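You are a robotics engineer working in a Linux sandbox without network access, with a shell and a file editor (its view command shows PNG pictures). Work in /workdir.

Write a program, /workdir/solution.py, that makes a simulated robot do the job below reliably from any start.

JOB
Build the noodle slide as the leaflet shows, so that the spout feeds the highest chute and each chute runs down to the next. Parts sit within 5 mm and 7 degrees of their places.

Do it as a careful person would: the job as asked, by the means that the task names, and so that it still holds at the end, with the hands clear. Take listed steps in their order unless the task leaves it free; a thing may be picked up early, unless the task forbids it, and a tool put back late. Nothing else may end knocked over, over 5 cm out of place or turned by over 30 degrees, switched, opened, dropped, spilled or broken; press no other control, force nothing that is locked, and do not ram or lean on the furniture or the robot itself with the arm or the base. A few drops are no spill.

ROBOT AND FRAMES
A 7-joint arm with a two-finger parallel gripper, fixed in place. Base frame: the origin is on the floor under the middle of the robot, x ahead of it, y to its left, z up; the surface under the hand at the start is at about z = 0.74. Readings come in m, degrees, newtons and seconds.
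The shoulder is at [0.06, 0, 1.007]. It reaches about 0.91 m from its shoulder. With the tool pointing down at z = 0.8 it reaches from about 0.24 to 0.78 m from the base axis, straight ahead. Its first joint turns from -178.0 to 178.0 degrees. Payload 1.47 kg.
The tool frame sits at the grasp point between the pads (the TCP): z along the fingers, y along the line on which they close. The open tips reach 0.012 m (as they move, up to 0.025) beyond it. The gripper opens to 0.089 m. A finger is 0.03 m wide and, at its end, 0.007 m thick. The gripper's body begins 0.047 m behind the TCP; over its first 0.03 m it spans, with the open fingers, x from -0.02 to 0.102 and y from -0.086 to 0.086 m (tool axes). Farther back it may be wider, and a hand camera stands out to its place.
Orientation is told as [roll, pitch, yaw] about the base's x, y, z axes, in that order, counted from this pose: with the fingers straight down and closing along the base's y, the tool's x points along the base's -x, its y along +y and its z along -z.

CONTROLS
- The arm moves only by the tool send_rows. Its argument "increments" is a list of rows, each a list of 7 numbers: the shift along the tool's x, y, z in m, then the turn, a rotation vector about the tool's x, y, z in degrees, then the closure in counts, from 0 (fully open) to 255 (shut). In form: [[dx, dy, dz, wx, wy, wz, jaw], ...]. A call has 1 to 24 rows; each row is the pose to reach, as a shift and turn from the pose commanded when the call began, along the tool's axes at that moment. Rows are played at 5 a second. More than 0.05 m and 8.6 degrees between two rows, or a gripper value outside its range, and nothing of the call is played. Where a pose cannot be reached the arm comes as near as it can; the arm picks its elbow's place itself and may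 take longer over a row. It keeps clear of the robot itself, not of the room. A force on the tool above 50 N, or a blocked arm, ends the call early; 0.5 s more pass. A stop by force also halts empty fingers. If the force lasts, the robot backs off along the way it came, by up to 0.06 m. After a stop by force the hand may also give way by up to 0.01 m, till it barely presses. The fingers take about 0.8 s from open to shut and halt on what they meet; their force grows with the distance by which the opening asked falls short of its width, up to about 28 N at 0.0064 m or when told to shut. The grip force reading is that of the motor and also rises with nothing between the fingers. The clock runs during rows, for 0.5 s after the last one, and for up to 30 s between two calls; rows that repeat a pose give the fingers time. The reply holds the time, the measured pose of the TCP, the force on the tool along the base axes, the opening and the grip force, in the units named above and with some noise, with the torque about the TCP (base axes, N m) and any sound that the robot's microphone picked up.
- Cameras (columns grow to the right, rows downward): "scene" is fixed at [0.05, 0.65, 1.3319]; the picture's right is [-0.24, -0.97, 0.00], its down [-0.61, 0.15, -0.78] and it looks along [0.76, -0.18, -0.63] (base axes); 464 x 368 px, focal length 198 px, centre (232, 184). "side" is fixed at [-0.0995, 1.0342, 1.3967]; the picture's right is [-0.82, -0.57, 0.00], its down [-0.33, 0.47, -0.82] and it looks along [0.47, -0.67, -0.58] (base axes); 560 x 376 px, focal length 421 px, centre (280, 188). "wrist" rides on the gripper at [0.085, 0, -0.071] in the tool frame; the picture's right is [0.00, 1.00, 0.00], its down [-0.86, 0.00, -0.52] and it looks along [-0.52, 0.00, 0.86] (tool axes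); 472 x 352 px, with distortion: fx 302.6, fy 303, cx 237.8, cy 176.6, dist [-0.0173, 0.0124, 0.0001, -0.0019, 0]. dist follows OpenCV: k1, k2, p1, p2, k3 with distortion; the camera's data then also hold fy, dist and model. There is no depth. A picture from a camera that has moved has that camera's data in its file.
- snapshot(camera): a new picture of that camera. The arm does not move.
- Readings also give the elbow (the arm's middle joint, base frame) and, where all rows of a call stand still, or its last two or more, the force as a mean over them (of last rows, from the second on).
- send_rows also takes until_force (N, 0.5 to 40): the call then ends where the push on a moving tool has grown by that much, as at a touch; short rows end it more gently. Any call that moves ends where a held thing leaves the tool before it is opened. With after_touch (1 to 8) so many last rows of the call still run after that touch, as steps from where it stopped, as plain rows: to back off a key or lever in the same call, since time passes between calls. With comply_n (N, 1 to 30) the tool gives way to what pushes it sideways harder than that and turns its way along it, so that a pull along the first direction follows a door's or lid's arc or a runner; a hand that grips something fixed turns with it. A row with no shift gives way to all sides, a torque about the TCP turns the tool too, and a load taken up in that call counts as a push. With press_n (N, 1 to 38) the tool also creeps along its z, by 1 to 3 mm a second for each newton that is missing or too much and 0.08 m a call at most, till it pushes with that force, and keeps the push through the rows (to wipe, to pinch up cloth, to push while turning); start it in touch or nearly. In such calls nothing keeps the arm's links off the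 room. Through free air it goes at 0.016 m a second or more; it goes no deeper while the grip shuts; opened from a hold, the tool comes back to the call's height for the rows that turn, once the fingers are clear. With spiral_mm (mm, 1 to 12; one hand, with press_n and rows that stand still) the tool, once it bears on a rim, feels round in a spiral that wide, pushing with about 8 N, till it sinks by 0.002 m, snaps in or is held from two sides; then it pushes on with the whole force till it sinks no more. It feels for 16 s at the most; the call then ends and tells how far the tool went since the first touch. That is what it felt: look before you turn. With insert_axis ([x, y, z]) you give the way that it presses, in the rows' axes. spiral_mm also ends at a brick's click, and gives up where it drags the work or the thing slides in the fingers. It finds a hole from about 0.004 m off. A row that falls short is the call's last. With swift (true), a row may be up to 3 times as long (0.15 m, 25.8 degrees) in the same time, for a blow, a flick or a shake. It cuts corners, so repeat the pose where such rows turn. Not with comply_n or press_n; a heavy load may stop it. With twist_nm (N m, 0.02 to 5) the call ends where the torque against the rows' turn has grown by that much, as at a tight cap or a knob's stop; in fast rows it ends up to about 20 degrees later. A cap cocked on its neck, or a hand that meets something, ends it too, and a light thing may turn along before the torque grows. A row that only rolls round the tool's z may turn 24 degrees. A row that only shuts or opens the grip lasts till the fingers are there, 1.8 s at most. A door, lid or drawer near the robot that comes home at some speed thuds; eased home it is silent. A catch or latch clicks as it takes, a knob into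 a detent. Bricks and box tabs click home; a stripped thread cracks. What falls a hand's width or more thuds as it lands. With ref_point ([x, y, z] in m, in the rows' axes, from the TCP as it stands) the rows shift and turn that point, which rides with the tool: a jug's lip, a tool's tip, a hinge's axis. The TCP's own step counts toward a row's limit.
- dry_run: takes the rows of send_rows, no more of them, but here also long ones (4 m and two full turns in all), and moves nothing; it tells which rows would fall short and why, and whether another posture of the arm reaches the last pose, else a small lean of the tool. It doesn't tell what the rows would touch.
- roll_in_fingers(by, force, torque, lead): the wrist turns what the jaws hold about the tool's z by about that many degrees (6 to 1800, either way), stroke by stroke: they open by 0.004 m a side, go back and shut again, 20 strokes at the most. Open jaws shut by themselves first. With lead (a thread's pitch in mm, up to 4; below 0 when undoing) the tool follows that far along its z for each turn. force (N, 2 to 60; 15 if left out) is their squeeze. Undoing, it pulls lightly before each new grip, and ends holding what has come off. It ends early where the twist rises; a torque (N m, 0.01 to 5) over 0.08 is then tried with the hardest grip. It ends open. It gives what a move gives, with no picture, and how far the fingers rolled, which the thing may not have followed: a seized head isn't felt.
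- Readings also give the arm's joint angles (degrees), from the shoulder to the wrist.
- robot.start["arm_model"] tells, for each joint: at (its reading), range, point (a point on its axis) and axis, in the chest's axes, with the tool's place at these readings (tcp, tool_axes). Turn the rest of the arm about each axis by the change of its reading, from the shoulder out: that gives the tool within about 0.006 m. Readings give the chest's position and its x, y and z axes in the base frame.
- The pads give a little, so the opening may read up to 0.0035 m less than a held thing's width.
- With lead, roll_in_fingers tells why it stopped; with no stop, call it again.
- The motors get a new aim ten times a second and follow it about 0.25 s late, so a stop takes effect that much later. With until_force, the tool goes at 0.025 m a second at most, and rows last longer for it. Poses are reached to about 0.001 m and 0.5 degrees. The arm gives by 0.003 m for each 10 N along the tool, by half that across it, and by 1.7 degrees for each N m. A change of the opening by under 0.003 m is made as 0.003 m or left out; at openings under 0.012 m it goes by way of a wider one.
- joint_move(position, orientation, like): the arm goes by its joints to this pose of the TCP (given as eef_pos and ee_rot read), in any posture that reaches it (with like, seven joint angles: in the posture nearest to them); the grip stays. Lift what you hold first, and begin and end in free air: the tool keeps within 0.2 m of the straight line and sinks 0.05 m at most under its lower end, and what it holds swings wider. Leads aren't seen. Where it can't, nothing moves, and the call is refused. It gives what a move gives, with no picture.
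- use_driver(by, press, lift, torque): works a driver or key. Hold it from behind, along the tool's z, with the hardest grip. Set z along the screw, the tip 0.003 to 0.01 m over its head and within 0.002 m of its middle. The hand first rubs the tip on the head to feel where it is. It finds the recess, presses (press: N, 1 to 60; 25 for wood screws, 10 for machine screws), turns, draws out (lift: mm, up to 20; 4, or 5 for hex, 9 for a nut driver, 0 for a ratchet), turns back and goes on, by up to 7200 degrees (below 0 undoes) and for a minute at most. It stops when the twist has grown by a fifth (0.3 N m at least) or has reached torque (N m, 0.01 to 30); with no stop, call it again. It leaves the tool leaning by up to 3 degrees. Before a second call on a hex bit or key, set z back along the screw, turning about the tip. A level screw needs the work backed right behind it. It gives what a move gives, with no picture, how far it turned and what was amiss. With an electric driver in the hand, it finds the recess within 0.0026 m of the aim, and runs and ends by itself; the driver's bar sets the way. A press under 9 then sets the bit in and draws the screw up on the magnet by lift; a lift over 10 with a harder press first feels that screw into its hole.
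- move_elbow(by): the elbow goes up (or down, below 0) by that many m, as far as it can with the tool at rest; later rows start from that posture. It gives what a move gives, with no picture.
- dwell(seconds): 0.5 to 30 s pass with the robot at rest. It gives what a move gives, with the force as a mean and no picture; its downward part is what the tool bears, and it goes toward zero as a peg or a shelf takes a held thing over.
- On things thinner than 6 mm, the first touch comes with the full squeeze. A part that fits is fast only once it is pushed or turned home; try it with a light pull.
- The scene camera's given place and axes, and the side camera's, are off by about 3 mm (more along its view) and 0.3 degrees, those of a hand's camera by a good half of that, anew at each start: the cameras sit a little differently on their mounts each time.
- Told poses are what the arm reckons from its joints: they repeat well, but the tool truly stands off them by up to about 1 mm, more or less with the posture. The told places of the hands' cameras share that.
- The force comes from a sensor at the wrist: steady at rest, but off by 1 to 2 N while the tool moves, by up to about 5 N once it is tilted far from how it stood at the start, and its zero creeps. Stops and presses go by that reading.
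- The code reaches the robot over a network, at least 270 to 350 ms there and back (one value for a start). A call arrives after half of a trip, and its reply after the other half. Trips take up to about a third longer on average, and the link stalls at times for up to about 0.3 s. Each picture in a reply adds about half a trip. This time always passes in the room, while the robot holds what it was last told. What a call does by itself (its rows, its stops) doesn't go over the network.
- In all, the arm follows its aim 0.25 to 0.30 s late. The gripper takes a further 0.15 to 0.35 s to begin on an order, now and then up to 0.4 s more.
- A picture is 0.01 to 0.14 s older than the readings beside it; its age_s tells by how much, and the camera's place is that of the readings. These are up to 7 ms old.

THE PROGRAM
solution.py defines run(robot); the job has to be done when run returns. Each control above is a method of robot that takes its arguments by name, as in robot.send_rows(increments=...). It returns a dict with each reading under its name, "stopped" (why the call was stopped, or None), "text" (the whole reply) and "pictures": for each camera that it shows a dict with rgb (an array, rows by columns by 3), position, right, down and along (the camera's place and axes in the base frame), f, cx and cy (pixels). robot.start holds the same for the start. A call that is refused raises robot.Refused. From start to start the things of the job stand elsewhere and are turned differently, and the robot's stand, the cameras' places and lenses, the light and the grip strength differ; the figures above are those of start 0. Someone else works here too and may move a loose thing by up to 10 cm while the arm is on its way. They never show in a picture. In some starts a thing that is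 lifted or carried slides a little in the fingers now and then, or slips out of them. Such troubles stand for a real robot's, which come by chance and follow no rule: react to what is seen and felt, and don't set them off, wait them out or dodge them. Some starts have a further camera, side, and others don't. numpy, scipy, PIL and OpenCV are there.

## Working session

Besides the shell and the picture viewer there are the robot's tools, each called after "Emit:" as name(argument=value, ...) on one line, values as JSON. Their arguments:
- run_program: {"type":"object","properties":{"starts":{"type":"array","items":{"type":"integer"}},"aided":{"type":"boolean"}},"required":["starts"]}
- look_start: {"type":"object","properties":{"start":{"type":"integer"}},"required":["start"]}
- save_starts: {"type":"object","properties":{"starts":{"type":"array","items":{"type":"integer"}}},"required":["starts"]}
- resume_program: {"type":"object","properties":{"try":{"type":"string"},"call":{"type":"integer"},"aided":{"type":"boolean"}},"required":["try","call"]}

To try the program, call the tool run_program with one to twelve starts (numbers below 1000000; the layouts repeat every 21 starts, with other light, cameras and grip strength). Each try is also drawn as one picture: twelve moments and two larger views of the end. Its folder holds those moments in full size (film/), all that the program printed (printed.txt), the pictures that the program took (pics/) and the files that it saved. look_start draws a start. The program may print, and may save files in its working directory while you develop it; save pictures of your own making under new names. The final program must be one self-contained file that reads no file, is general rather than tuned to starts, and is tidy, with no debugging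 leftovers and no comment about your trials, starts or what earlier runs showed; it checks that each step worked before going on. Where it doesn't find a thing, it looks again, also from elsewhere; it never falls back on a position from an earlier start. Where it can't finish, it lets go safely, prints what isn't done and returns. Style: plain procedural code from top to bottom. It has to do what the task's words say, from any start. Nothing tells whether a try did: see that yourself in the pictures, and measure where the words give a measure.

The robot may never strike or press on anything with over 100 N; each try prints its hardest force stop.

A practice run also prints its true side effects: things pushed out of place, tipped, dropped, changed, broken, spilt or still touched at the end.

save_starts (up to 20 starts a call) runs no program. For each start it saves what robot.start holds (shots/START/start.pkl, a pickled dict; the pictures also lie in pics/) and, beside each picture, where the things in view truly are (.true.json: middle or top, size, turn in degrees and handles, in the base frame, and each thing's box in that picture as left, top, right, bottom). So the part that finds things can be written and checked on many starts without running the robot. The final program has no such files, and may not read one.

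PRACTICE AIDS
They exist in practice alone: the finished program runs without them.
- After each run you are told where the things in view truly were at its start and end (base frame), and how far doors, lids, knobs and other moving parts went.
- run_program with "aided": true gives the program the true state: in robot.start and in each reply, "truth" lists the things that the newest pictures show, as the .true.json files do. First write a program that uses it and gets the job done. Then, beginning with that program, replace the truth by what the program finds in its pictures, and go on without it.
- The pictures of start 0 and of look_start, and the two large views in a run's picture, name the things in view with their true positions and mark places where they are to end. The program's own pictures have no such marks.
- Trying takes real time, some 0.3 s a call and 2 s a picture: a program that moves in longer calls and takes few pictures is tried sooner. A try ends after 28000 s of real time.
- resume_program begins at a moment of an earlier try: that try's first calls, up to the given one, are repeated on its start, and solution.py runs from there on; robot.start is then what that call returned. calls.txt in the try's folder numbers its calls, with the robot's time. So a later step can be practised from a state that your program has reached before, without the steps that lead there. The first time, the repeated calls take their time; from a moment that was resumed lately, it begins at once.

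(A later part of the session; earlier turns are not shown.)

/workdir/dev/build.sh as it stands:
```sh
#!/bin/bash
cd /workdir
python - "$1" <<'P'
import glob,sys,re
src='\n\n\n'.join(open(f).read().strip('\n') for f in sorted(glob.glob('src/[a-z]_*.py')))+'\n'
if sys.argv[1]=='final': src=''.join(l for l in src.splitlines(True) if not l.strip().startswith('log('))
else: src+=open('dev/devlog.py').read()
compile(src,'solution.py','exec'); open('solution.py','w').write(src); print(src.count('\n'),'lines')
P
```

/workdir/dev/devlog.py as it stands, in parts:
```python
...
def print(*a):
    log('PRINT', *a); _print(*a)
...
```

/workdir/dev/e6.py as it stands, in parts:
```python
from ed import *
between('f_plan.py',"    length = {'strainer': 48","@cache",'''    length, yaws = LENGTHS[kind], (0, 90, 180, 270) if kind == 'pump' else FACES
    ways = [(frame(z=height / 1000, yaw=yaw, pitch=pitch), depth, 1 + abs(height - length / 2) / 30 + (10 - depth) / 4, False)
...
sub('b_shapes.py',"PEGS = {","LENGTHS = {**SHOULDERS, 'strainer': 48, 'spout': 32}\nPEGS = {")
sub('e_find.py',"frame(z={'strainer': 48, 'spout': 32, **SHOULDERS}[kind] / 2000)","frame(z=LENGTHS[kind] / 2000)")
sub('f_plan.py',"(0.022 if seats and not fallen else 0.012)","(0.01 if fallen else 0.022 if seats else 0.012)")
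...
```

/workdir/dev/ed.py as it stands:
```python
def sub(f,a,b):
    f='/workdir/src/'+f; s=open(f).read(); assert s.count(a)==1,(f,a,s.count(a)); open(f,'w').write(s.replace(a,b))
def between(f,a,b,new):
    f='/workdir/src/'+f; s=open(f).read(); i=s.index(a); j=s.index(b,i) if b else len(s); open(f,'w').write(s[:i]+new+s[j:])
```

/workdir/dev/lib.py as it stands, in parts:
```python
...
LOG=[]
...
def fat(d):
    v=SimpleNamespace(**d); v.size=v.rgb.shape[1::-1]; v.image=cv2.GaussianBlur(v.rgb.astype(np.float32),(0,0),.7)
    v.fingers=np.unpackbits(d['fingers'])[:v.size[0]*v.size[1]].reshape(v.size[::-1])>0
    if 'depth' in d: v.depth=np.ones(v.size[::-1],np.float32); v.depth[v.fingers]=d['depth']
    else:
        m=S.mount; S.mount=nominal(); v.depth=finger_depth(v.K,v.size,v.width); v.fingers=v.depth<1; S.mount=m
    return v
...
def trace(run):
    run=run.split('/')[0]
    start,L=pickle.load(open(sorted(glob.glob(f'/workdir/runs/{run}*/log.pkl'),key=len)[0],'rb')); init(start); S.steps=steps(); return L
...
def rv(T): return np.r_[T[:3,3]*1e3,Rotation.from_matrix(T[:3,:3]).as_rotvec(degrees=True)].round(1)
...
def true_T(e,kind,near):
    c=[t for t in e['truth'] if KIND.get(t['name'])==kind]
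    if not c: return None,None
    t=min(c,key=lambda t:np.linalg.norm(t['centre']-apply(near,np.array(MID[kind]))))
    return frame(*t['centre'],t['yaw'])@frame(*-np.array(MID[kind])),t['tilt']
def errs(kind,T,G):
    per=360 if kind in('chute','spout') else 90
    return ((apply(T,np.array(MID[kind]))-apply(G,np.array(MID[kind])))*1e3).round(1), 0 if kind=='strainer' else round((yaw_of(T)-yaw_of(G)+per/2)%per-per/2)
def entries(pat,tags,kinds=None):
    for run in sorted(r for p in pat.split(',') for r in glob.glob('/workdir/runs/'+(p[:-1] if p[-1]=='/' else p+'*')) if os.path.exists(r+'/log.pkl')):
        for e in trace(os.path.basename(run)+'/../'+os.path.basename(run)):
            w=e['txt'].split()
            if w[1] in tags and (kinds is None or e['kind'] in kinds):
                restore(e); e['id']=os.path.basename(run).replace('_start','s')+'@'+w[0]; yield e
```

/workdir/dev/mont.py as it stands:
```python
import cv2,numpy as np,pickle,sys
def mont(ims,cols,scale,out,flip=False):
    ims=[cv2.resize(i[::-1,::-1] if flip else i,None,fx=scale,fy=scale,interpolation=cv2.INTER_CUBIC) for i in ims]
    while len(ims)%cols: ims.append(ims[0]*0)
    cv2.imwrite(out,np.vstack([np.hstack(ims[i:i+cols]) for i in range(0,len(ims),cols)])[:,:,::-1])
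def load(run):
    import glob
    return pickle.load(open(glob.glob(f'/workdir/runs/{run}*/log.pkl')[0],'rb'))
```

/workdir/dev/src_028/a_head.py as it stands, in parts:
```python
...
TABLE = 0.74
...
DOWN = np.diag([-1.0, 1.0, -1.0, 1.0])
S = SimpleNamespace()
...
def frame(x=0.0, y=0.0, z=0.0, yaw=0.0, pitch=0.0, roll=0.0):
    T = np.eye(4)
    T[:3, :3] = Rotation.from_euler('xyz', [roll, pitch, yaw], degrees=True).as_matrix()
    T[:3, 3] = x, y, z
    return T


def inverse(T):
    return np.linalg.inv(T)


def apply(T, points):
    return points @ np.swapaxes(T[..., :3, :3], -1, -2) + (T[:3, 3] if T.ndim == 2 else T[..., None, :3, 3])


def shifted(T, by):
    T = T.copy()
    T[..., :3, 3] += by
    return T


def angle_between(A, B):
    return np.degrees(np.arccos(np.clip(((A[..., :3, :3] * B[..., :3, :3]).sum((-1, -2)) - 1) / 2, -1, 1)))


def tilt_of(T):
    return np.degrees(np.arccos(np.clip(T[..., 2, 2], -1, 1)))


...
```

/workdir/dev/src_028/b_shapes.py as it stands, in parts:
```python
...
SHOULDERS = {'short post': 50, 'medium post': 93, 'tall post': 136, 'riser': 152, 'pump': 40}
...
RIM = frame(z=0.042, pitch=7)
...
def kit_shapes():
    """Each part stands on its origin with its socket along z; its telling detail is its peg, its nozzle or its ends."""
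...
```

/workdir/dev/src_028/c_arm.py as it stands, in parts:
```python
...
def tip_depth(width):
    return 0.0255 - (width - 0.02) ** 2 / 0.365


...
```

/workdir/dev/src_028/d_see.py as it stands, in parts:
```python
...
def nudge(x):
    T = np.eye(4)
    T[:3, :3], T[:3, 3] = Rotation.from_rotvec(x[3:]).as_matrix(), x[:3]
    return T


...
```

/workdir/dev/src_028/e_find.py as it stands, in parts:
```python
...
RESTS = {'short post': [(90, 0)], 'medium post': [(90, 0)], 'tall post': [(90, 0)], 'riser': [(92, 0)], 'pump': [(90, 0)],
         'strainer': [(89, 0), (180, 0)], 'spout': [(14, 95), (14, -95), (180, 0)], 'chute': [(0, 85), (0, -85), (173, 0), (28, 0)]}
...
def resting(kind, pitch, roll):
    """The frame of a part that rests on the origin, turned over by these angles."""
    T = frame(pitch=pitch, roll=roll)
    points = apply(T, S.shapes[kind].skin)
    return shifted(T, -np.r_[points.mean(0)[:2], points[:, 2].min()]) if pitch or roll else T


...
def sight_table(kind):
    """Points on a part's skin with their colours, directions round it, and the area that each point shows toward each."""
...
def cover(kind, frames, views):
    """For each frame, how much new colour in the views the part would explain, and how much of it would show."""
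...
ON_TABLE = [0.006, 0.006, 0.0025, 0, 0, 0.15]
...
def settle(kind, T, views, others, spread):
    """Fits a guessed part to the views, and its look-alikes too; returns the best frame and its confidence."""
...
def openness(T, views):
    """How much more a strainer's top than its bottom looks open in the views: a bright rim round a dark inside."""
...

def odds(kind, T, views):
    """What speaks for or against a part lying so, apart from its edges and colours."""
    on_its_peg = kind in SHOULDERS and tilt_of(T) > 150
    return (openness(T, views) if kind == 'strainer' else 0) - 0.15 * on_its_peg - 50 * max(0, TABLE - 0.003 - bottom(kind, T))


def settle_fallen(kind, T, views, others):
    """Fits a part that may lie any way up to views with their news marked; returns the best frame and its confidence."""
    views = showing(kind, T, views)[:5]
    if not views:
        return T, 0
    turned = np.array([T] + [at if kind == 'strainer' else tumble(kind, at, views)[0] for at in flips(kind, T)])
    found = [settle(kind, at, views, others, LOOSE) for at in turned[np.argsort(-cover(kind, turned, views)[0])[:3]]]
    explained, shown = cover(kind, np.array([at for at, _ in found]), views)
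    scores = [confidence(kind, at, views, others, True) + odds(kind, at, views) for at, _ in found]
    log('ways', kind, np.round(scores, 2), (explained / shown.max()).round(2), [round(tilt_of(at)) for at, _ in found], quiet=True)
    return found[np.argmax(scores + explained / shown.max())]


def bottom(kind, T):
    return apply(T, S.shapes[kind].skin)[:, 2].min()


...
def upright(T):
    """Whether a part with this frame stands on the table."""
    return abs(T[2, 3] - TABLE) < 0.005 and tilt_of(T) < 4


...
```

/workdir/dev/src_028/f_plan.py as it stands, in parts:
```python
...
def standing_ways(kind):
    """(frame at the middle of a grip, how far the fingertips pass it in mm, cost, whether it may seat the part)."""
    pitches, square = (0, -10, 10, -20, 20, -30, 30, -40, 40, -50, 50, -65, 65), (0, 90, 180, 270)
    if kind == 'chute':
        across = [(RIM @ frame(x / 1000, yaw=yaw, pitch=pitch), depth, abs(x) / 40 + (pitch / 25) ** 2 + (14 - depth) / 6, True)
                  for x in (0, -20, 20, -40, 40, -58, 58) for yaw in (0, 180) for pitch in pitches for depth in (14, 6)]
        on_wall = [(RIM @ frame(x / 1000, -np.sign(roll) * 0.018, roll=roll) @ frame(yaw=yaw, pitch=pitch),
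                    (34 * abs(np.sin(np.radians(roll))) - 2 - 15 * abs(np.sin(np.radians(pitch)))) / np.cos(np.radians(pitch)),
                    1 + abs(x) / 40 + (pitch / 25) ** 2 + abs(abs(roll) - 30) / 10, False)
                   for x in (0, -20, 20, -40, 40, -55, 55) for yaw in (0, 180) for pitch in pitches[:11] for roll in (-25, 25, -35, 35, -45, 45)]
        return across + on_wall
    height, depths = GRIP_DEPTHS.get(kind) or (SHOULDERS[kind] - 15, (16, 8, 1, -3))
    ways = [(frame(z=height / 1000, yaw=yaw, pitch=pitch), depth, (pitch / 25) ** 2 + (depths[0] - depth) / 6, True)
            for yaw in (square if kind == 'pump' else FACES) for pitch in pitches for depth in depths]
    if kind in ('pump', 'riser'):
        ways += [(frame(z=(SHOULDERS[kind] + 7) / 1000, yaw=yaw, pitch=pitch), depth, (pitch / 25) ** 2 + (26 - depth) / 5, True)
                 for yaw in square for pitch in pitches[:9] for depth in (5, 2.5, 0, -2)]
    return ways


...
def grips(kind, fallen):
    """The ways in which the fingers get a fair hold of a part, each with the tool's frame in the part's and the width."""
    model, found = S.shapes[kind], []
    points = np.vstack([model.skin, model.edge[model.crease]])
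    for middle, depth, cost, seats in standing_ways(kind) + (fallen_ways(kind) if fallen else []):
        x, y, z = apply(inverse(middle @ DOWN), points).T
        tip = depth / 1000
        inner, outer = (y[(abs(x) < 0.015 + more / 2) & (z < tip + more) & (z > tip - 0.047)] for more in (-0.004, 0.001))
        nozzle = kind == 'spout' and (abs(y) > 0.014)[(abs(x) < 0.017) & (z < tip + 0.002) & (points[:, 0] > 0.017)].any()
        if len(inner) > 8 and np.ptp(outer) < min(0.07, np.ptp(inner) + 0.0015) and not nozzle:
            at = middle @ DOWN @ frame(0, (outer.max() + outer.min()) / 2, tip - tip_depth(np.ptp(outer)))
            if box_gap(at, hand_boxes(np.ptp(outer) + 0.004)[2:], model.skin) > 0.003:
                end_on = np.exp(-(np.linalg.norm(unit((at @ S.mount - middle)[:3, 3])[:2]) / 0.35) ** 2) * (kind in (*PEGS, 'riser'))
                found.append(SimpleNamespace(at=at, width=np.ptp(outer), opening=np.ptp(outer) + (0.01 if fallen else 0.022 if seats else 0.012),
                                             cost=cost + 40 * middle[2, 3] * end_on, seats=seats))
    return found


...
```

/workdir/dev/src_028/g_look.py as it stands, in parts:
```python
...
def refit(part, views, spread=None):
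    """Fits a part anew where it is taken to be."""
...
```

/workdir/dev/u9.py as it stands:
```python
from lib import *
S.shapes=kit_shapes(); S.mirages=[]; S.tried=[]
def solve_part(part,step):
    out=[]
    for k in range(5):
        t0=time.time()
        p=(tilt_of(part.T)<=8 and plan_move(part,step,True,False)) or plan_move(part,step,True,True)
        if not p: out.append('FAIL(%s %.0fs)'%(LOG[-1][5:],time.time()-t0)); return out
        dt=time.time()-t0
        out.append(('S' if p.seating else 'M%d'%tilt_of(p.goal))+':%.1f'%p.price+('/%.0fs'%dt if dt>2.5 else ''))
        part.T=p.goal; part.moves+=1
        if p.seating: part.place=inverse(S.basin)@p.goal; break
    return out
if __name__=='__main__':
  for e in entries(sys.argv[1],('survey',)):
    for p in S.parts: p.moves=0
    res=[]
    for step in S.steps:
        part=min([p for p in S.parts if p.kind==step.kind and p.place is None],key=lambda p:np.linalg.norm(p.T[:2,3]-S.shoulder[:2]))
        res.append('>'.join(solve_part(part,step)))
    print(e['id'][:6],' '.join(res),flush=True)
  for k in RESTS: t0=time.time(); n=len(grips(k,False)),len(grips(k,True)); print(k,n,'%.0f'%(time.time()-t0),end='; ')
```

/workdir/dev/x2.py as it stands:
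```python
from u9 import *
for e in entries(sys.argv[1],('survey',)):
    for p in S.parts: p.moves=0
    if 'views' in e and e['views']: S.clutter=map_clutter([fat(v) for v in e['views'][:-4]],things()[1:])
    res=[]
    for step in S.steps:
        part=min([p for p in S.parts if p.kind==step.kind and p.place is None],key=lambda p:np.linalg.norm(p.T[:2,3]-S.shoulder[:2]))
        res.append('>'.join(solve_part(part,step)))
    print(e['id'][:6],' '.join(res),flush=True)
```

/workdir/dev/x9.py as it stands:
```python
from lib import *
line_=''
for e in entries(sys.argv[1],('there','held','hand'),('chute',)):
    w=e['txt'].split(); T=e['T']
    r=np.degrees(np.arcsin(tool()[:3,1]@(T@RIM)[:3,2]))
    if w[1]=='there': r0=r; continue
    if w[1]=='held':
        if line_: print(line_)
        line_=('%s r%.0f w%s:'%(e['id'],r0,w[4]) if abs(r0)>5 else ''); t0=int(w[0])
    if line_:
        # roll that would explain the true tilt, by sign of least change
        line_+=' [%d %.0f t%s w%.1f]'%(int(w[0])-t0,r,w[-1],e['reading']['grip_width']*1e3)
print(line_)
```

```bash
cd /workdir/dev; sed -i "s/('there','held','hand')/('near','held','hand')/; s/if w\[1\]=='there': r0=r; continue/if w[1]=='near': r0=r; continue/; s/w=e\['txt'\].split(); T=e\['T'\]/w=e['txt'].split(); T=e['T']\n    if T is None: continue/" x9.py;  python3 x9.py 020,021,022,023,027,028,029 | cut -c1-200
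```

```text
020s21@531 r-45 w30.7/33.7: [0 -51 t6/8 w30.7] [11 -55 t4/4 w30.3] [25 -55 t0/0 w30.3]
020s28@400 r30 w36.7/37.3: [0 30 t0/1 w36.7] [10 30 t0/0 w36.7]
020s30@279 r15 w38.1/39.2: [0 15 t0/0 w38.1]
020s30@602 r15 w38.4/39.5: [0 15 t0/0 w38.4] [11 16 t3/4 w38.1] [21 16 t0/0 w38.1] [26 16 t0/1 w38.1]
020s32@282 r15 w39.2/40.2: [0 15 t0/1 w39.2] [5 15 t0/2 w38.8] [17 15 t0/1 w38.8]
020s34@372 r-15 w38.5/39.1: [0 -15 t0/0 w38.5] [11 -16 t1/0 w38.1] [26 -16 t0/0 w38.1]
020s37@359 r-30 w36.7/36.8: [0 -30 t0/0 w36.7] [13 -30 t0/0 w36.7]
020s38@628 r15 w39.6/40.7: [0 15 t0/1 w39.6] [12 14 t2/3 w38.7] [28 13 t0/1 w38.7]
020s38@690 r15 w38.4/39.3: [0 15 t0/1 w38.4] [7 15 t0/1 w38.4] [22 15 t0/1 w38.4]
021s27@234 r15 w39.3/40.2: [0 15 t0/1 w39.3]
021s27@526 r-15 w38.0/39.3: [0 -15 t0/0 w38.0]
021s29@867 r15 w38.2/39.1: [0 15 t0/0 w38.2]
021s35@299 r-15 w38.3/39.3: [0 -15 t0/0 w38.3]
022s42@480 r-45 w33.2/33.7: [0 -47 t2/2 w33.2] [12 -48 t1/9 w30.4] [17 -50 t3/8 w30.4] [23 -53 t3/6 w30.4] [28 -56 t3/3 w30.4] [33 -56 t1/1 w30.0]
022s43@489 r-15 w39.6/40.1: [0 -15 t0/0 w39.6] [11 -15 t1/0 w39.3] [19 -16 t1/1 w39.3]
022s45@470 r-15 w38.3/39.1: [0 -15 t0/0 w38.3] [12 -15 t0/1 w38.3]
022s48@420 r-15 w38.3/39.2: [0 -15 t0/0 w38.3] [10 -15 t0/0 w38.3] [18 -15 t0/0 w38.3]
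022s48@467 r15 w38.3/39.3: [0 15 t0/0 w38.3] [9 15 t0/0 w38.3] [17 15 t0/1 w38.3]
022s49@482 r30 w36.8/37.3: [0 30 t0/1 w36.8] [12 30 t0/0 w36.8]
022s51@380 r15 w38.1/39.2: [0 15 t0/0 w38.1] [9 15 t0/0 w38.1] [25 15 t1/1 w38.1]
022s51@435 r-15 w38.4/39.3: [0 -15 t0/1 w38.4] [13 -15 t0/0 w38.4] [21 -16 t0/0 w38.4]
022s51@488 r-15 w38.4/39.5: [0 -15 t0/1 w38.4]
022s51@567 r-15 w38.4/39.5: [0 -15 t0/1 w38.4] [10 -15 t0/0 w38.4] [18 -15 t0/1 w38.4]
022s53@385 r15 w39.6/40.2: [0 15 t0/0 w39.6] [7 15 t0/0 w39.6] [15 15 t0/0 w39.6]
023s54@667 r-89 w42.8/43.6: [0 -90 t66/65 w42.8]
023s54@801 r89 w42.8/43.6: [0 90 t67/66 w42.8]
023s54@940 r-89 w42.8/43.6: [0 -90 t67/66 w42.8]
023s54@1164 r89 w43.2/43.6: [0 89 t69/67 w43.2]
023s54@1293 r-90 w42.8/43.6: [0 -90 t68/67 w42.8]
023s54@1416 r89 w42.8/43.6: [0 89 t69/67 w42.8]
023s54@1544 r-89 w42.8/43.6: [0 -90 t68/67 w42.8]
023s54@1754 r90 w42.8/43.6: [0 90 t76/75 w42.8]
023s54@1886 r-90 w42.8/43.6: [0 -90 t75/75 w42.8]
023s54@2019 r90 w42.8/43.6: [0 89 t76/75 w42.8]
023s54@2153 r-90 w42.8/43.6: [0 -89 t75/74 w42.8]
023s55@686 r-15 w38.5/39.1: [0 -15 t0/0 w38.5]
023s55@762 r-15 w38.5/39.3: [0 -15 t0/0 w38.5] [12 -15 t0/0 w38.5] [19 -15 t0/0 w38.0]
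023s56@1042 r-89 w42.8/43.6: [0 -90 t85/84 w42.8] [11 -89 t84/84 w42.8]
023s56@1329 r-15 w38.4/39.1: [0 -15 t0/0 w38.4] [12 -15 t0/0 w38.4] [20 -15 t0/0 w38.4]
023s57@501 r30 w36.7/37.0: [0 30 t0/0 w36.7] [14 30 t0/0 w36.7]
023s57@593 r15 w38.4/39.3: [0 15 t0/0 w38.4] [10 15 t0/0 w38.4] [18 15 t0/0 w38.4]
023s58@1011 r-89 w42.8/43.6: [0 -89 t86/84 w42.8] [12 -89 t83/83 w42.8]
023s58@1152 r-30 w37.2/36.8: [0 -30 t0/0 w37.2] [13 -31 t0/0 w36.7]
023s59@614 r15 w38.4/39.3: [0 15 t0/0 w38.4]
023s59@759 r-15 w39.5/40.7: [0 -15 t0/0 w39.5] [11 -15 t0/1 w39.1] [18 -15 t0/1 w39.1]
027s60@478 r15 w38.3/39.3: [0 15 t0/0 w38.3] [9 15 t0/0 w38.3] [17 15 t0/0 w38.3]
027s61@429 r-15 w38.3/39.3: [0 -15 t0/0 w38.3] [11 -16 t5/9 w37.6] [19 -17 t20/7 w37.6] [31 -18 t19/21 w37.6] [41 -20 t19/7 w37.6]
027s61@596 r45 w32.7/34.1: [0 47 t2/2 w32.7]
027s62@470 r-15 w38.3/39.2: [0 -15 t0/0 w38.3] [13 -15 t0/0 w38.3] [20 -16 t1/0 w38.3]
027s63@570 r-45 w33.6/33.7: [0 -45 t0/0 w33.6]
027s63@844 r-7 w31.4/31.4: [0 -7 t173/173 w31.4] [11 -7 t173/173 w31.4]
027s63@1046 r-7 w31.4/31.6: [0 -7 t173/173 w31.4]
027s63@1149 r89 w42.9/43.6: [0 89 t87/84 w42.9] [6 89 t84/83 w42.9]
027s64@519 r15 w39.1/40.1: [0 15 t0/1 w39.1] [16 15 t0/2 w38.7] [24 15 t0/2 w38.7]
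027s66@563 r-15 w38.4/39.1: [0 -15 t0/0 w38.4] [14 -15 t4/4 w37.9] [18 -15 t0/2 w37.9]
027s69@450 r-15 w38.4/39.2: [0 -15 t0/0 w38.4] [11 -16 t0/0 w38.4] [19 -16 t0/0 w38.4]
027s69@502 r15 w38.4/39.3: [0 15 t0/0 w38.4] [9 15 t0/0 w38.4] [17 15 t0/0 w38.4]
027s70@488 r-30 w36.9/37.3: [0 -30 t0/0 w36.9] [14 -30 t0/1 w36.9]
028s103@447 r25 w2.9/4.6: [0 21 t4/6 w2.9] [15 20 t0/2 w2.9]
028s103@552 r-35 w5.2/5.9: [0 -35 t1/6 w5.2] [18 -36 t1/6 w5.2]
028s72@433 r25 w2.9/4.6: [0 25 t0/6 w2.9] [7 25 t1/6 w2.9]
028s82@416 r25 w2.7/4.6: [0 25 t0/7 w2.7] [13 25 t0/6 w2.7]
028s82@513 r-35 w5.1/5.9: [0 -28 t7/8 w4.8] [16 -28 t1/1 w4.8]
028s84@919 r46 w6.4/7.8: [0 39 t79/79 w6.4]
028s84@1059 r36 w4.8/5.9: [0 31 t81/80 w4.8] [19 30 t1/3 w4.8] [23 29 t0/2 w4.8]
028s84@1256 r-35 w5.2/5.9: [0 -30 t5/6 w5.2] [14 -30 t0/0 w5.2]
028s90@445 r-25 w2.7/4.6: [0 -22 t3/7 w2.7] [17 -22 t2/4 w2.7] [23 -21 t1/3 w2.7]
028s90@551 r25 w2.7/4.5: [0 25 t0/7 w2.7] [16 24 t5/8 w2.7] [20 24 t0/5 w2.7]
028s91@482 r35 w5.2/5.9: [0 35 t1/5 w5.2] [12 32 t3/7 w4.8] [16 32 t0/4 w4.8]
029s78@454 r25 w2.9/4.5: [0 25 t0/7 w2.9] [13 24 t1/7 w2.9] [18 24 t0/6 w2.9]
029s78@555 r25 w2.9/4.5: [0 25 t0/7 w2.9] [17 25 t1/6 w2.9]
029s79@493 r-35 w5.0/5.9: [0 -35 t1/6 w5.0] [13 -35 t0/6 w5.0] [18 -35 t0/5 w5.0]
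029s81@569 r25 w2.7/4.5: [0 23 t3/7 w2.7] [13 23 t0/4 w2.7]
029s83@574 r25 w2.7/4.5: [0 24 t3/7 w2.7] [15 23 t3/6 w2.7] [19 22 t1/5 w2.7]
029s85@557 r25 w2.9/4.6: [0 22 t3/7 w2.9] [9 22 t1/3 w2.9]
```

```bash
cd /workdir/dev; cat > /tmp/e.py <<'E'
from ed import *
between('f_plan.py',"        across = [(RIM @ frame(x / 1000, yaw=yaw","        return across + on_wall",'''        places = [(x / 1000, yaw, pitch, abs(x) / 40 + (pitch / 25) ** 2) for x in (0, -20, 20, -40, 40, -57, 57) for yaw in (0, 180) for pitch in pitches]
        across = [(RIM @ frame(x, roll=roll) @ frame(yaw=yaw, pitch=pitch), depth + 20 * abs(np.sin(np.radians(roll))),
                   cost + abs(roll) / 10 + (14 - depth) / 6, abs(roll) <= 15)
                  for x, yaw, pitch, cost in places for roll in (0, -15, 15, -30, 30) for depth in (14, 6)]
        on_wall = [(RIM @ frame(x, -side * 0.018, roll=side * roll) @ frame(yaw=yaw, pitch=pitch),
                    (depth - 15 * abs(np.sin(np.radians(pitch)))) / np.cos(np.radians(pitch)), cost + 3.5, False)
                   for x, yaw, pitch, cost in places for side in (1, -1) for roll, depth in ((18, 11.5), (29, 17.5), (39, 22)) if abs(pitch) <= 50]
''')
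sub('e_find.py','''def odds(kind, T, views):
    """What speaks for or against a part lying so, apart from its edges and colours."""
    on_its_peg = kind in SHOULDERS and tilt_of(T) > 150
    return (openness(T, views) if kind == 'strainer' else 0) - 0.15 * on_its_peg - 50 * max(0, TABLE - 0.003 - bottom(kind, T))
''','''def rested(T):
    """The frame near T in which a chute lies still on the table by itself."""
    ups = np.array([resting('chute', *rest)[2, :3] for rest in [(0, 0)] + RESTS['chute']]) @ T[:3, :3].T
    rim = frame(*(T @ RIM)[:3, 3])
    T = rim @ nudge(np.r_[0, 0, 0, Rotation.align_vectors([0, 0, 1], ups[ups[:, 2].argmax()])[0].as_rotvec()]) @ inverse(rim) @ T
    return shifted(T, [0, 0, TABLE - bottom('chute', T)])


def odds(kind, T, views):
    """What speaks for or against a part lying so, apart from its edges and colours."""
    on_its_peg = kind in SHOULDERS and tilt_of(T) > 150
    at_rest = kind == 'chute' and angle_between(T, rested(T)) < 3 and bottom(kind, T) < TABLE + 0.004
    return ((openness(T, views) if kind == 'strainer' else 0) + 0.08 * at_rest - 0.15 * on_its_peg
            - 50 * max(0, TABLE - 0.003 - bottom(kind, T)))
''')
sub('e_find.py','''    explained, shown = cover(kind, np.array([at for at, _ in found]), views)
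''','''    found += [settle(kind, rested(at), views, others, ON_TABLE) for at, _ in found if kind == 'chute' and bottom(kind, at) < TABLE + 0.012]
    explained, shown = cover(kind, np.array([at for at, _ in found]), views)
''')
E
PYTHONPATH=. python3 /tmp/e.py; cat > y1.py <<'E'
from lib import *
S.shapes=kit_shapes(); S.sights={k:sight_table(k) for k in RESTS}; S.mirages=[]
# refit every loose chute at each take_stock that had one lying/leaning
for e in entries(sys.argv[1],('stock',)):
    loose=[p for p in S.parts if p.kind=='chute' and p.T is not None and p.place is None and not upright(p.T)]
    if not loose: continue
    views=[fat(v) for v in e['views']]
    for p in loose:
        T0=p.T; t0=time.time(); refit(p,views); 
        if p.T is None: print(e['id'],'LOST'); continue
        G,tilt=true_T(e,'chute',T0)
        print(e['id'],'true tilt',tilt,'| was %.0f'%tilt_of(T0),errs('chute',T0,G)[0].round(),'| now %.0f'%tilt_of(p.T),errs('chute',p.T,G)[0].round(),errs('chute',p.T,G)[1],[l for l in LOG if l.startswith('ways')][-1][10:],'%.0fs'%(time.time()-t0),flush=True)
E
export OMP_NUM_THREADS=1; (timeout 550 python3 y1.py 029,028,027 > /tmp/a.txt 2>&1 &  timeout 550 python3 y1.py 023 > /tmp/b.txt 2>&1; wait); cat /tmp/a.txt /tmp/b.txt | cut -c1-190
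```

```text
027s61@658 true tilt 85 | was 85 [ 2. -2.  1.] | now 85 [-0.  0.  1.] -1  [0.4  0.73 0.39 0.79] [0.4  0.59 0.44 0.57] [133, 85, 173, 85] 3s
027s61@719 true tilt 85 | was 85 [ 2. -2.  1.] | now 85 [-0.  0.  1.] -1  [0.41 0.75 0.39 0.8 ] [ 0.36  0.57 -0.39  0.57] [128, 85, 85, 85] 3s
027s61@775 true tilt 85 | was 85 [ 2. -2.  1.] | now 85 [-0.  0.  1.] -1  [0.41 0.76 0.8  0.8 ] [0.34 0.58 0.57 0.57] [127, 85, 85, 85] 3s
027s61@934 true tilt 85 | was 85 [ 2. -2.  1.] | now 85 [-0.  0.  1.] -1  [0.41 0.77 0.42 0.81] [0.33 0.56 0.49 0.56] [132, 85, 173, 85] 4s
027s63@642 true tilt 173 | was 173 [-0.  0.  0.] | now 173 [-0.  0.  0.] 0  [0.58 0.76 0.65 0.76] [0.84 0.86 0.84 0.86] [173, 173, 173, 173] 4s
027s63@1123 true tilt 85 | was 85 [ 1. -1.  1.] | now 85 [ 1. -1.  1.] 0  [0.62 0.69 0.68 0.68] [0.77 0.78 0.77 0.77] [85, 85, 85, 85] 4s
028s84@662 true tilt 85 | was 84 [1. 0. 1.] | now 85 [1. 0. 1.] 0  [0.63 0.74 0.7  0.7 ] [0.8  0.81 0.85 0.85] [84, 84, 85, 85] 6s
028s84@788 true tilt 85 | was 85 [-0. -2.  1.] | now 85 [1. 1. 1.] -1  [0.04 0.62 0.71 0.71] [0.68 0.79 0.72 0.71] [109, 85, 85, 85] 6s
028s84@892 true tilt 85 | was 85 [1. 1. 1.] | now 85 [1. 1. 1.] 0  [0.65 0.76 0.74 0.74] [0.79 0.8  0.8  0.8 ] [85, 85, 85, 85] 6s
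028s84@1030 true tilt 85 | was 85 [2. 0. 1.] | now 85 [2. 0. 1.] 0  [0.61 0.73 0.71 0.71] [0.82 0.75 0.79 0.79] [85, 85, 85, 85] 6s
029s80@604 true tilt 0 | was 23 [ 3. -6.  5.] | now 0 [-0. -2.  0.] 0  [0.6  0.62 0.87 0.87] [0.69 0.76 0.74 0.74] [14, 23, 0, 0] 4s
029s80@953 true tilt 85 | was 84 [-0. -1.  1.] | now 84 [-0. -1.  1.] 0  [0.73 0.64 0.72 0.72] [0.79 0.74 0.79 0.79] [84, 84, 85, 85] 4s
029s80@1043 true tilt 85 | was 86 [-0. -0.  1.] | now 85 [-0. -0.  1.] 0  [0.64 0.75 0.74 0.74] [0.71 0.71 0.72 0.72] [86, 86, 85, 85] 4s
029s80@1112 true tilt 85 | was 84 [-0. -0.  1.] | now 85 [-0. -0.  1.] 0  [0.69 0.76 0.75 0.75] [0.75 0.75 0.76 0.77] [84, 84, 85, 85] 4s
029s80@1181 true tilt 85 | was 85 [ 0. -0.  1.] | now 85 [ 0. -0.  1.] 0  [0.67 0.75 0.73 0.73] [0.73 0.75 0.75 0.75] [85, 85, 85, 85] 4s
029s80@1251 true tilt 85 | was 84 [-0. -0.  1.] | now 85 [-0. -0.  1.] 0  [0.64 0.74 0.73 0.73] [0.76 0.76 0.76 0.76] [85, 85, 85, 85] 4s
029s80@1495 true tilt 0 | was 35 [466.  23. -97.] | now 36 [468.  23. -97.] 52  [0.42 0.56 0.49 0.56] [ 0.34  0.36 -0.35  0.29] [64, 36, 85, 0] 1s
023s54@634 true tilt 66 | was 65 [1. 0. 0.] | now 65 [1. 0. 0.] -1  [0.58 0.71 0.39 0.39] [0.75 0.74 0.23 0.62] [68, 65, 85, 85] 4s
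023s54@767 true tilt 66 | was 66 [1. 0. 0.] | now 66 [1. 0. 0.] 0  [0.59 0.73 0.37 0.42] [0.77 0.78 0.45 0.52] [69, 66, 85, 85] 4s
023s54@910 true tilt 66 | was 66 [0. 0. 0.] | now 66 [0. 0. 0.] 0  [0.59 0.74 0.39 0.35] [0.73 0.74 0.51 0.37] [69, 66, 85, 85] 4s
023s54@1042 true tilt 66 | was 66 [ 1.  1. -0.] | now 66 [ 1.  1. -0.] -1  [0.61 0.74 0.45 0.37] [0.78 0.78 0.5  0.45] [69, 66, 85, 85] 4s
023s54@1128 true tilt 67 | was 67 [ 0.  0. -0.] | now 67 [ 0.  0. -0.] 0  [0.6  0.73 0.43 0.44] [0.79 0.8  0.66 0.67] [70, 67, 85, 85] 4s
023s54@1267 true tilt 67 | was 68 [ 1.  1. -0.] | now 68 [ 1.  1. -0.] 0  [0.73 0.61 0.41 0.39] [0.77 0.73 0.51 0.56] [68, 70, 85, 85] 4s
023s54@1390 true tilt 67 | was 68 [ 1.  0. -0.] | now 68 [ 1.  0. -0.] 0  [0.61 0.71 0.45 0.45] [0.73 0.74 0.68 0.68] [70, 68, 85, 85] 4s
023s54@1517 true tilt 68 | was 68 [ 0.  0. -1.] | now 68 [ 0.  0. -0.] 0  [0.6  0.73 0.44 0.43] [0.75 0.77 0.69 0.69] [70, 68, 85, 85] 4s
023s54@1642 true tilt 68 | was 68 [ 0.  0. -0.] | now 68 [ 0.  0. -0.] 0  [0.61 0.72 0.43 0.45] [0.72 0.74 0.57 0.68] [70, 68, 85, 85] 4s
023s54@1726 true tilt 75 | was 76 [ 1. -0.  0.] | now 76 [ 1. -0.  1.] 0  [0.63 0.76 0.51 0.51] [0.76 0.83 0.77 0.78] [78, 76, 85, 85] 4s
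023s54@1856 true tilt 75 | was 75 [ 1.  0. -0.] | now 75 [1. 0. 1.] 0  [0.75 0.64 0.51 0.47] [0.81 0.72 0.8  0.75] [75, 77, 85, 85] 4s
023s54@1991 true tilt 75 | was 76 [1. 0. 0.] | now 76 [1. 0. 1.] 0  [0.63 0.75 0.51 0.51] [0.71 0.82 0.78 0.79] [78, 76, 85, 85] 4s
023s54@2124 true tilt 75 | was 75 [ 0. -0.  0.] | now 75 [ 0. -0.  0.] 0  [0.66 0.75 0.49 0.51] [0.71 0.79 0.74 0.8 ] [77, 75, 85, 85] 4s
023s54@2254 true tilt 75 | was 75 [1. 0. 0.] | now 75 [1. 0. 1.] 0  [-0.03  0.77  0.48  0.5 ] [0.52 0.64 0.59 0.64] [128, 75, 85, 85] 4s
023s54@2341 true tilt 76 | was 76 [ 0. -0.  0.] | now 76 [ 0. -0.  0.] 0  [0.31 0.78 0.35 0.5 ] [ 0.44  0.66 -0.31  0.67] [122, 76, 85, 85] 4s
023s56@1007 true tilt 85 | was 84 [-0. -1.  1.] | now 84 [-0. -1.  1.] 0  [0.66 0.75 0.73 0.73] [0.7  0.7  0.69 0.7 ] [85, 84, 85, 85] 4s
023s58@976 true tilt 85 | was 84 [-0. -1.  0.] | now 84 [-0. -1.  0.] 0  [0.68 0.79 0.78 0.78] [0.82 0.77 0.76 0.76] [84, 84, 85, 85] 4s
023s59@682 true tilt 85 | was 85 [ 0. -2. -0.] | now 85 [ 0. -2.  1.] 0  [0.81 0.69 0.77 0.77] [0.75 0.69 0.76 0.76] [85, 85, 85, 85] 5s
```

```bash
cd /workdir/dev; export OMP_NUM_THREADS=1; (timeout 570 python3 x2.py 029 > /tmp/a.txt 2>&1 &  timeout 570 python3 x2.py 027_start61,027_start63,027_start66,027_start67,027_start68,027_start69,027_start70,027_start71,028_start72 > /tmp/b.txt 2>&1; wait); cat /tmp/a.txt /tmp/b.txt
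```

```text
029s73 S:0.6/3s S:4.4 S:0.9 S:0.0 S:0.1 S:0.5/4s S:0.2 S:1.2 S:3.7/3s S:2.8
029s74 S:0.6 S:4.2 S:1.1 S:0.9 S:0.1 S:2.4 S:1.7 S:2.2 S:3.5 S:3.1
029s75 S:0.6 S:4.2 S:2.5/3s S:0.5 S:0.1 S:0.3 S:0.2 S:2.5 S:3.7 S:1.4
029s76 S:0.6 S:4.3 S:1.0 S:0.0 S:0.5 S:1.4 S:2.2 S:5.5 S:3.6 S:2.5
029s77 S:0.6 S:4.3 S:1.9/3s S:0.0 S:0.1 S:0.2 S:3.0 M0:11.1>S:0.3 S:3.5 S:2.4
029s78 S:0.6 S:6.7 S:1.4 S:0.0 S:0.5 S:1.0 M0:12.2>S:0.3 S:11.3 S:9.3/4s S:5.3
029s79 S:0.6 S:5.3 S:0.9 S:0.4 S:0.1 S:1.5 S:2.9 M0:23.3/3s>S:0.3 S:4.6/3s S:6.3
029s80 S:0.6 S:6.2 S:0.9 S:0.0 S:0.6 S:0.3 S:1.0 S:7.1 S:9.2/4s S:8.7
029s81 S:0.6 S:5.2 S:1.0 S:0.0 S:0.1 S:3.7 S:2.4 S:6.5 S:4.6 S:5.8
029s83 S:0.6 S:4.5 S:2.3/3s S:0.0 S:0.1 S:0.4 S:1.3 S:10.6 S:3.5 S:2.3
029s85 S:1.6/3s S:4.2 S:1.2 S:0.0 S:0.1 S:2.9 S:0.2 S:2.8 S:3.5 S:2.4
029s86 S:0.6 S:4.2 S:1.2 S:0.0 S:0.1 S:0.1 S:0.5 S:2.7 S:2.4 S:2.2
027s61 S:0.6 S:6.8 S:0.9 S:0.0 S:0.4 S:0.4/4s S:4.8 M0:13.0/8s>S:0.6 S:9.2/6s S:4.9
027s63 S:0.6 S:5.2 S:0.9 S:0.0 S:0.1 S:1.0 S:2.8 M0:16.5/3s>S:0.3 S:4.6 S:4.1
027s66 S:0.6 S:6.7 S:3.1/4s S:0.0 S:0.1 S:1.7 S:1.1 M0:11.4>S:0.3 S:3.5 S:2.3
027s67 S:0.6 S:5.4 S:2.0/3s S:0.7 S:0.1 S:1.2 S:2.2 M0:8.6>S:0.3 S:4.4 S:3.7
027s68 S:0.6 S:4.3 S:1.5 S:0.2 S:0.1 S:0.3 S:0.2 S:6.2 S:2.2 S:1.5
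027s69 S:1.5 S:6.5 S:2.5/3s S:0.0 S:0.4 S:0.3 S:3.7 S:8.8/3s S:9.3/5s M0:13.8>S:5.3
027s70 S:0.6 S:4.4 S:1.0 S:0.0 S:0.1 S:0.3 S:0.7 M0:11.4>S:0.2 S:3.7 S:2.7
027s71 S:1.6 S:4.2/3s S:0.9 S:0.4 S:0.1 S:0.7 S:0.3 S:1.8 S:2.2/3s S:3.4
028s72 S:0.6 S:6.9 S:1.1 S:0.0 S:0.6 S:2.7 S:7.1 S:4.7 S:9.1/5s S:5.1
```

```bash
cd /workdir/dev; sed -i 's/((18, 11.5), (29, 17.5), (39, 22))/((18, 11.5), (29, 17.5), (35, 20), (41, 22.5), (47, 25))/' ../src/f_plan.py; cat > x1.py <<'E'
from lib import *
S.shapes=kit_shapes()
trace('027_start61')
G=grips('chute',False); print(len(G),len(standing_ways('chute')))
import collections
C=collections.defaultdict(list)
for g in G:
    a=inverse(RIM)@g.at
    if g.width<.02: C[round(abs(np.degrees(np.arcsin(a[2,1]))))].append((round(apply(a,np.array([0,0,tip_depth(g.width)]))[0]*50)*20,round(g.width*1e3)))
for k,v in sorted(C.items()): print(k,len(v),sorted(collections.Counter(x for x,_ in v).items()),sorted(set(w for _,w in v)))
E
python3 x1.py; python3 x2.py 029_start79,027_start63,027_start61,029_start78
```

```text
1128 3360
35 7 [(-40, 1), (0, 2), (20, 4)] [6]
41 10 [(40, 8), (60, 2)] [7]
47 31 [(-20, 8), (0, 4), (20, 4), (40, 12), (60, 3)] [8, 9, 19]
027s61 S:0.6 S:6.8 S:0.9 S:0.0 S:0.4 S:0.4/4s S:4.8 M0:13.0/10s>S:0.6 S:9.2/6s S:4.9
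027s63 S:0.6 S:5.2 S:0.9 S:0.0 S:0.1 S:1.0 S:2.8 M0:19.8/3s>S:0.3 S:4.6 S:4.1
029s78 S:0.6 S:6.7 S:1.4 S:0.0 S:0.5 S:1.0 M0:12.2>S:0.3 S:11.3/3s S:9.3/5s S:5.3
029s79 S:0.6 S:5.3 S:0.9 S:0.4 S:0.1 S:1.5 S:2.9 M0:23.3/3s>S:0.3 S:4.6/3s S:6.3
```

```bash
cd /workdir/dev; cat > /tmp/t.py <<'E'
from lib import *
trace('027_start61')
model=S.shapes['chute']; points = np.vstack([model.skin, model.edge[model.crease]])
for middle, depth, cost, seats in standing_ways('chute')[1820:1830]:
        x, y, z = apply(inverse(middle @ DOWN), points).T
        tip = depth / 1000
        inner, outer = (y[(abs(x) < 0.015 + more / 2) & (z < tip + more) & (z > tip - 0.047)] for more in (-0.004, 0.001))
        print(rv(inverse(RIM)@middle),depth,len(inner),np.ptp(inner),np.ptp(outer))
E
PYTHONPATH=. python3 /tmp/t.py
```

```text
Traceback (most recent call last):
  File "/tmp/t.py", line 1, in <module>
    from lib import *
  File "/workdir/dev/lib.py", line 3, in <module>
    from mont import *
  File "/workdir/dev/mont.py", line 1, in <module>
    import cv2,numpy as np,pickle,sys
ModuleNotFoundError: No module named 'cv2'
```

```bash
cd /workdir/dev; cp /tmp/t.py tt.py; python3 tt.py
```

```text
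[  0. -18.   0.  18.   0.  -0.] 11.5 78 0.003768719571183651 0.03895120846767988
[  0. -18.   0.  29.   0.   0.] 17.5 133 0.004996694263334637 0.04081419990329402
[  0. -18.   0.  35.   0.  -0.] 20.0 155 0.005944040756893514 0.04058784743845142
[  0. -18.   0.  41.   0.  -0.] 22.5 205 0.012130720714178946 0.043846125780471194
[  0. -18.   0.  47.   0.  -0.] 25.0 243 0.018455096819455886 0.047379755687260175
[  0.  18.   0. -18.   0.   0.] 11.5 83 0.0037677925631781593 0.03878671281635264
[  0.  18.   0. -29.   0.  -0.] 17.5 118 0.005094972405550762 0.0401836638957645
[  0.  18.   0. -35.   0.   0.] 20.0 140 0.005940735588653016 0.04089346933470167
[  0.  18.   0. -41.   0.   0.] 22.5 174 0.013763633413702786 0.04222802015181186
[  0.  18.   0. -47.   0.   0.] 25.0 216 0.017243191971556406 0.04821983976416214
```

```bash
cd /workdir/dev; cat > /tmp/e.py <<'E'
from ed import *
sub('f_plan.py',"((18, 11.5), (29, 17.5), (35, 20), (41, 22.5), (47, 25))","((18, 11.5), (29, 17.5), (39, 22))")
sub('f_plan.py',"""        tip = depth / 1000
        inner, outer = (y[(abs(x) < 0.015 + more / 2) & (z < tip + more) & (z > tip - 0.047)] for more in (-0.004, 0.001))
""","""        tip, on_wall = depth / 1000, kind == 'chute' and abs(middle[1, 3]) > 0.01
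        between = (z > tip - 0.047) & (abs(y) < (0.015 if on_wall else 1))
        inner, outer = (y[between & (abs(x) < 0.015 + more / 2) & (z < tip + more)] for more in (-0.004, 0.001))
""")
E
PYTHONPATH=.:$PYTHONPATH python3 /tmp/e.py; python3 x1.py; python3 x2.py 029_start79,027_start63,027_start61,029_start78,029_start83
```

```text
1744 2744
18 264 [(-60, 12), (-40, 40), (-20, 44), (0, 44), (20, 44), (40, 40), (60, 40)] [4, 17]
29 232 [(-60, 4), (-40, 39), (-20, 42), (0, 36), (20, 34), (40, 44), (60, 33)] [5, 6, 18]
39 168 [(-60, 6), (-40, 29), (-20, 26), (0, 16), (20, 24), (40, 41), (60, 26)] [7, 8, 10, 11, 13, 20]
027s61 S:0.6 S:6.8 S:0.9 S:0.0 S:0.4 S:0.4/5s S:4.8 M0:12.2/4s>S:0.6 S:9.2/6s S:4.9
027s63 S:0.6 S:5.2 S:0.9 S:0.0 S:0.1 S:1.0 S:2.8 M0:11.5/3s>S:0.2 S:4.6 S:4.1
029s78 S:0.6 S:6.7 S:1.4 S:0.0 S:0.5 S:1.0 M0:9.7/3s>S:0.3 S:11.3/4s S:9.3/5s S:5.3
029s79 S:0.6 S:5.3 S:0.9/3s S:0.4 S:0.1 S:1.5 S:2.9 M0:12.8/4s>S:0.3 S:4.6/3s S:6.3
029s83 S:0.6 S:4.5 S:2.3/3s S:0.0 S:0.1 S:0.4 S:1.3 S:10.6/4s S:3.5 S:2.3
```

```bash
cd /workdir/dev; cat > /tmp/e.py <<'E'
from ed import *
sub('f_plan.py',"np.ptp(outer) < min(0.07, np.ptp(inner) + 0.0015)","np.ptp(outer) < min(0.009 if on_wall else 0.07, np.ptp(inner) + 0.0015)")
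E
PYTHONPATH=.:$PYTHONPATH python3 /tmp/e.py; python3 x1.py | cut -c1-12; cd ..; dev/build.sh dev; python3 -c "import solution"
```

```text
1726 2744
18 260 [(-60
29 228 [(-40
39 158 [(-60
1765 lines
```

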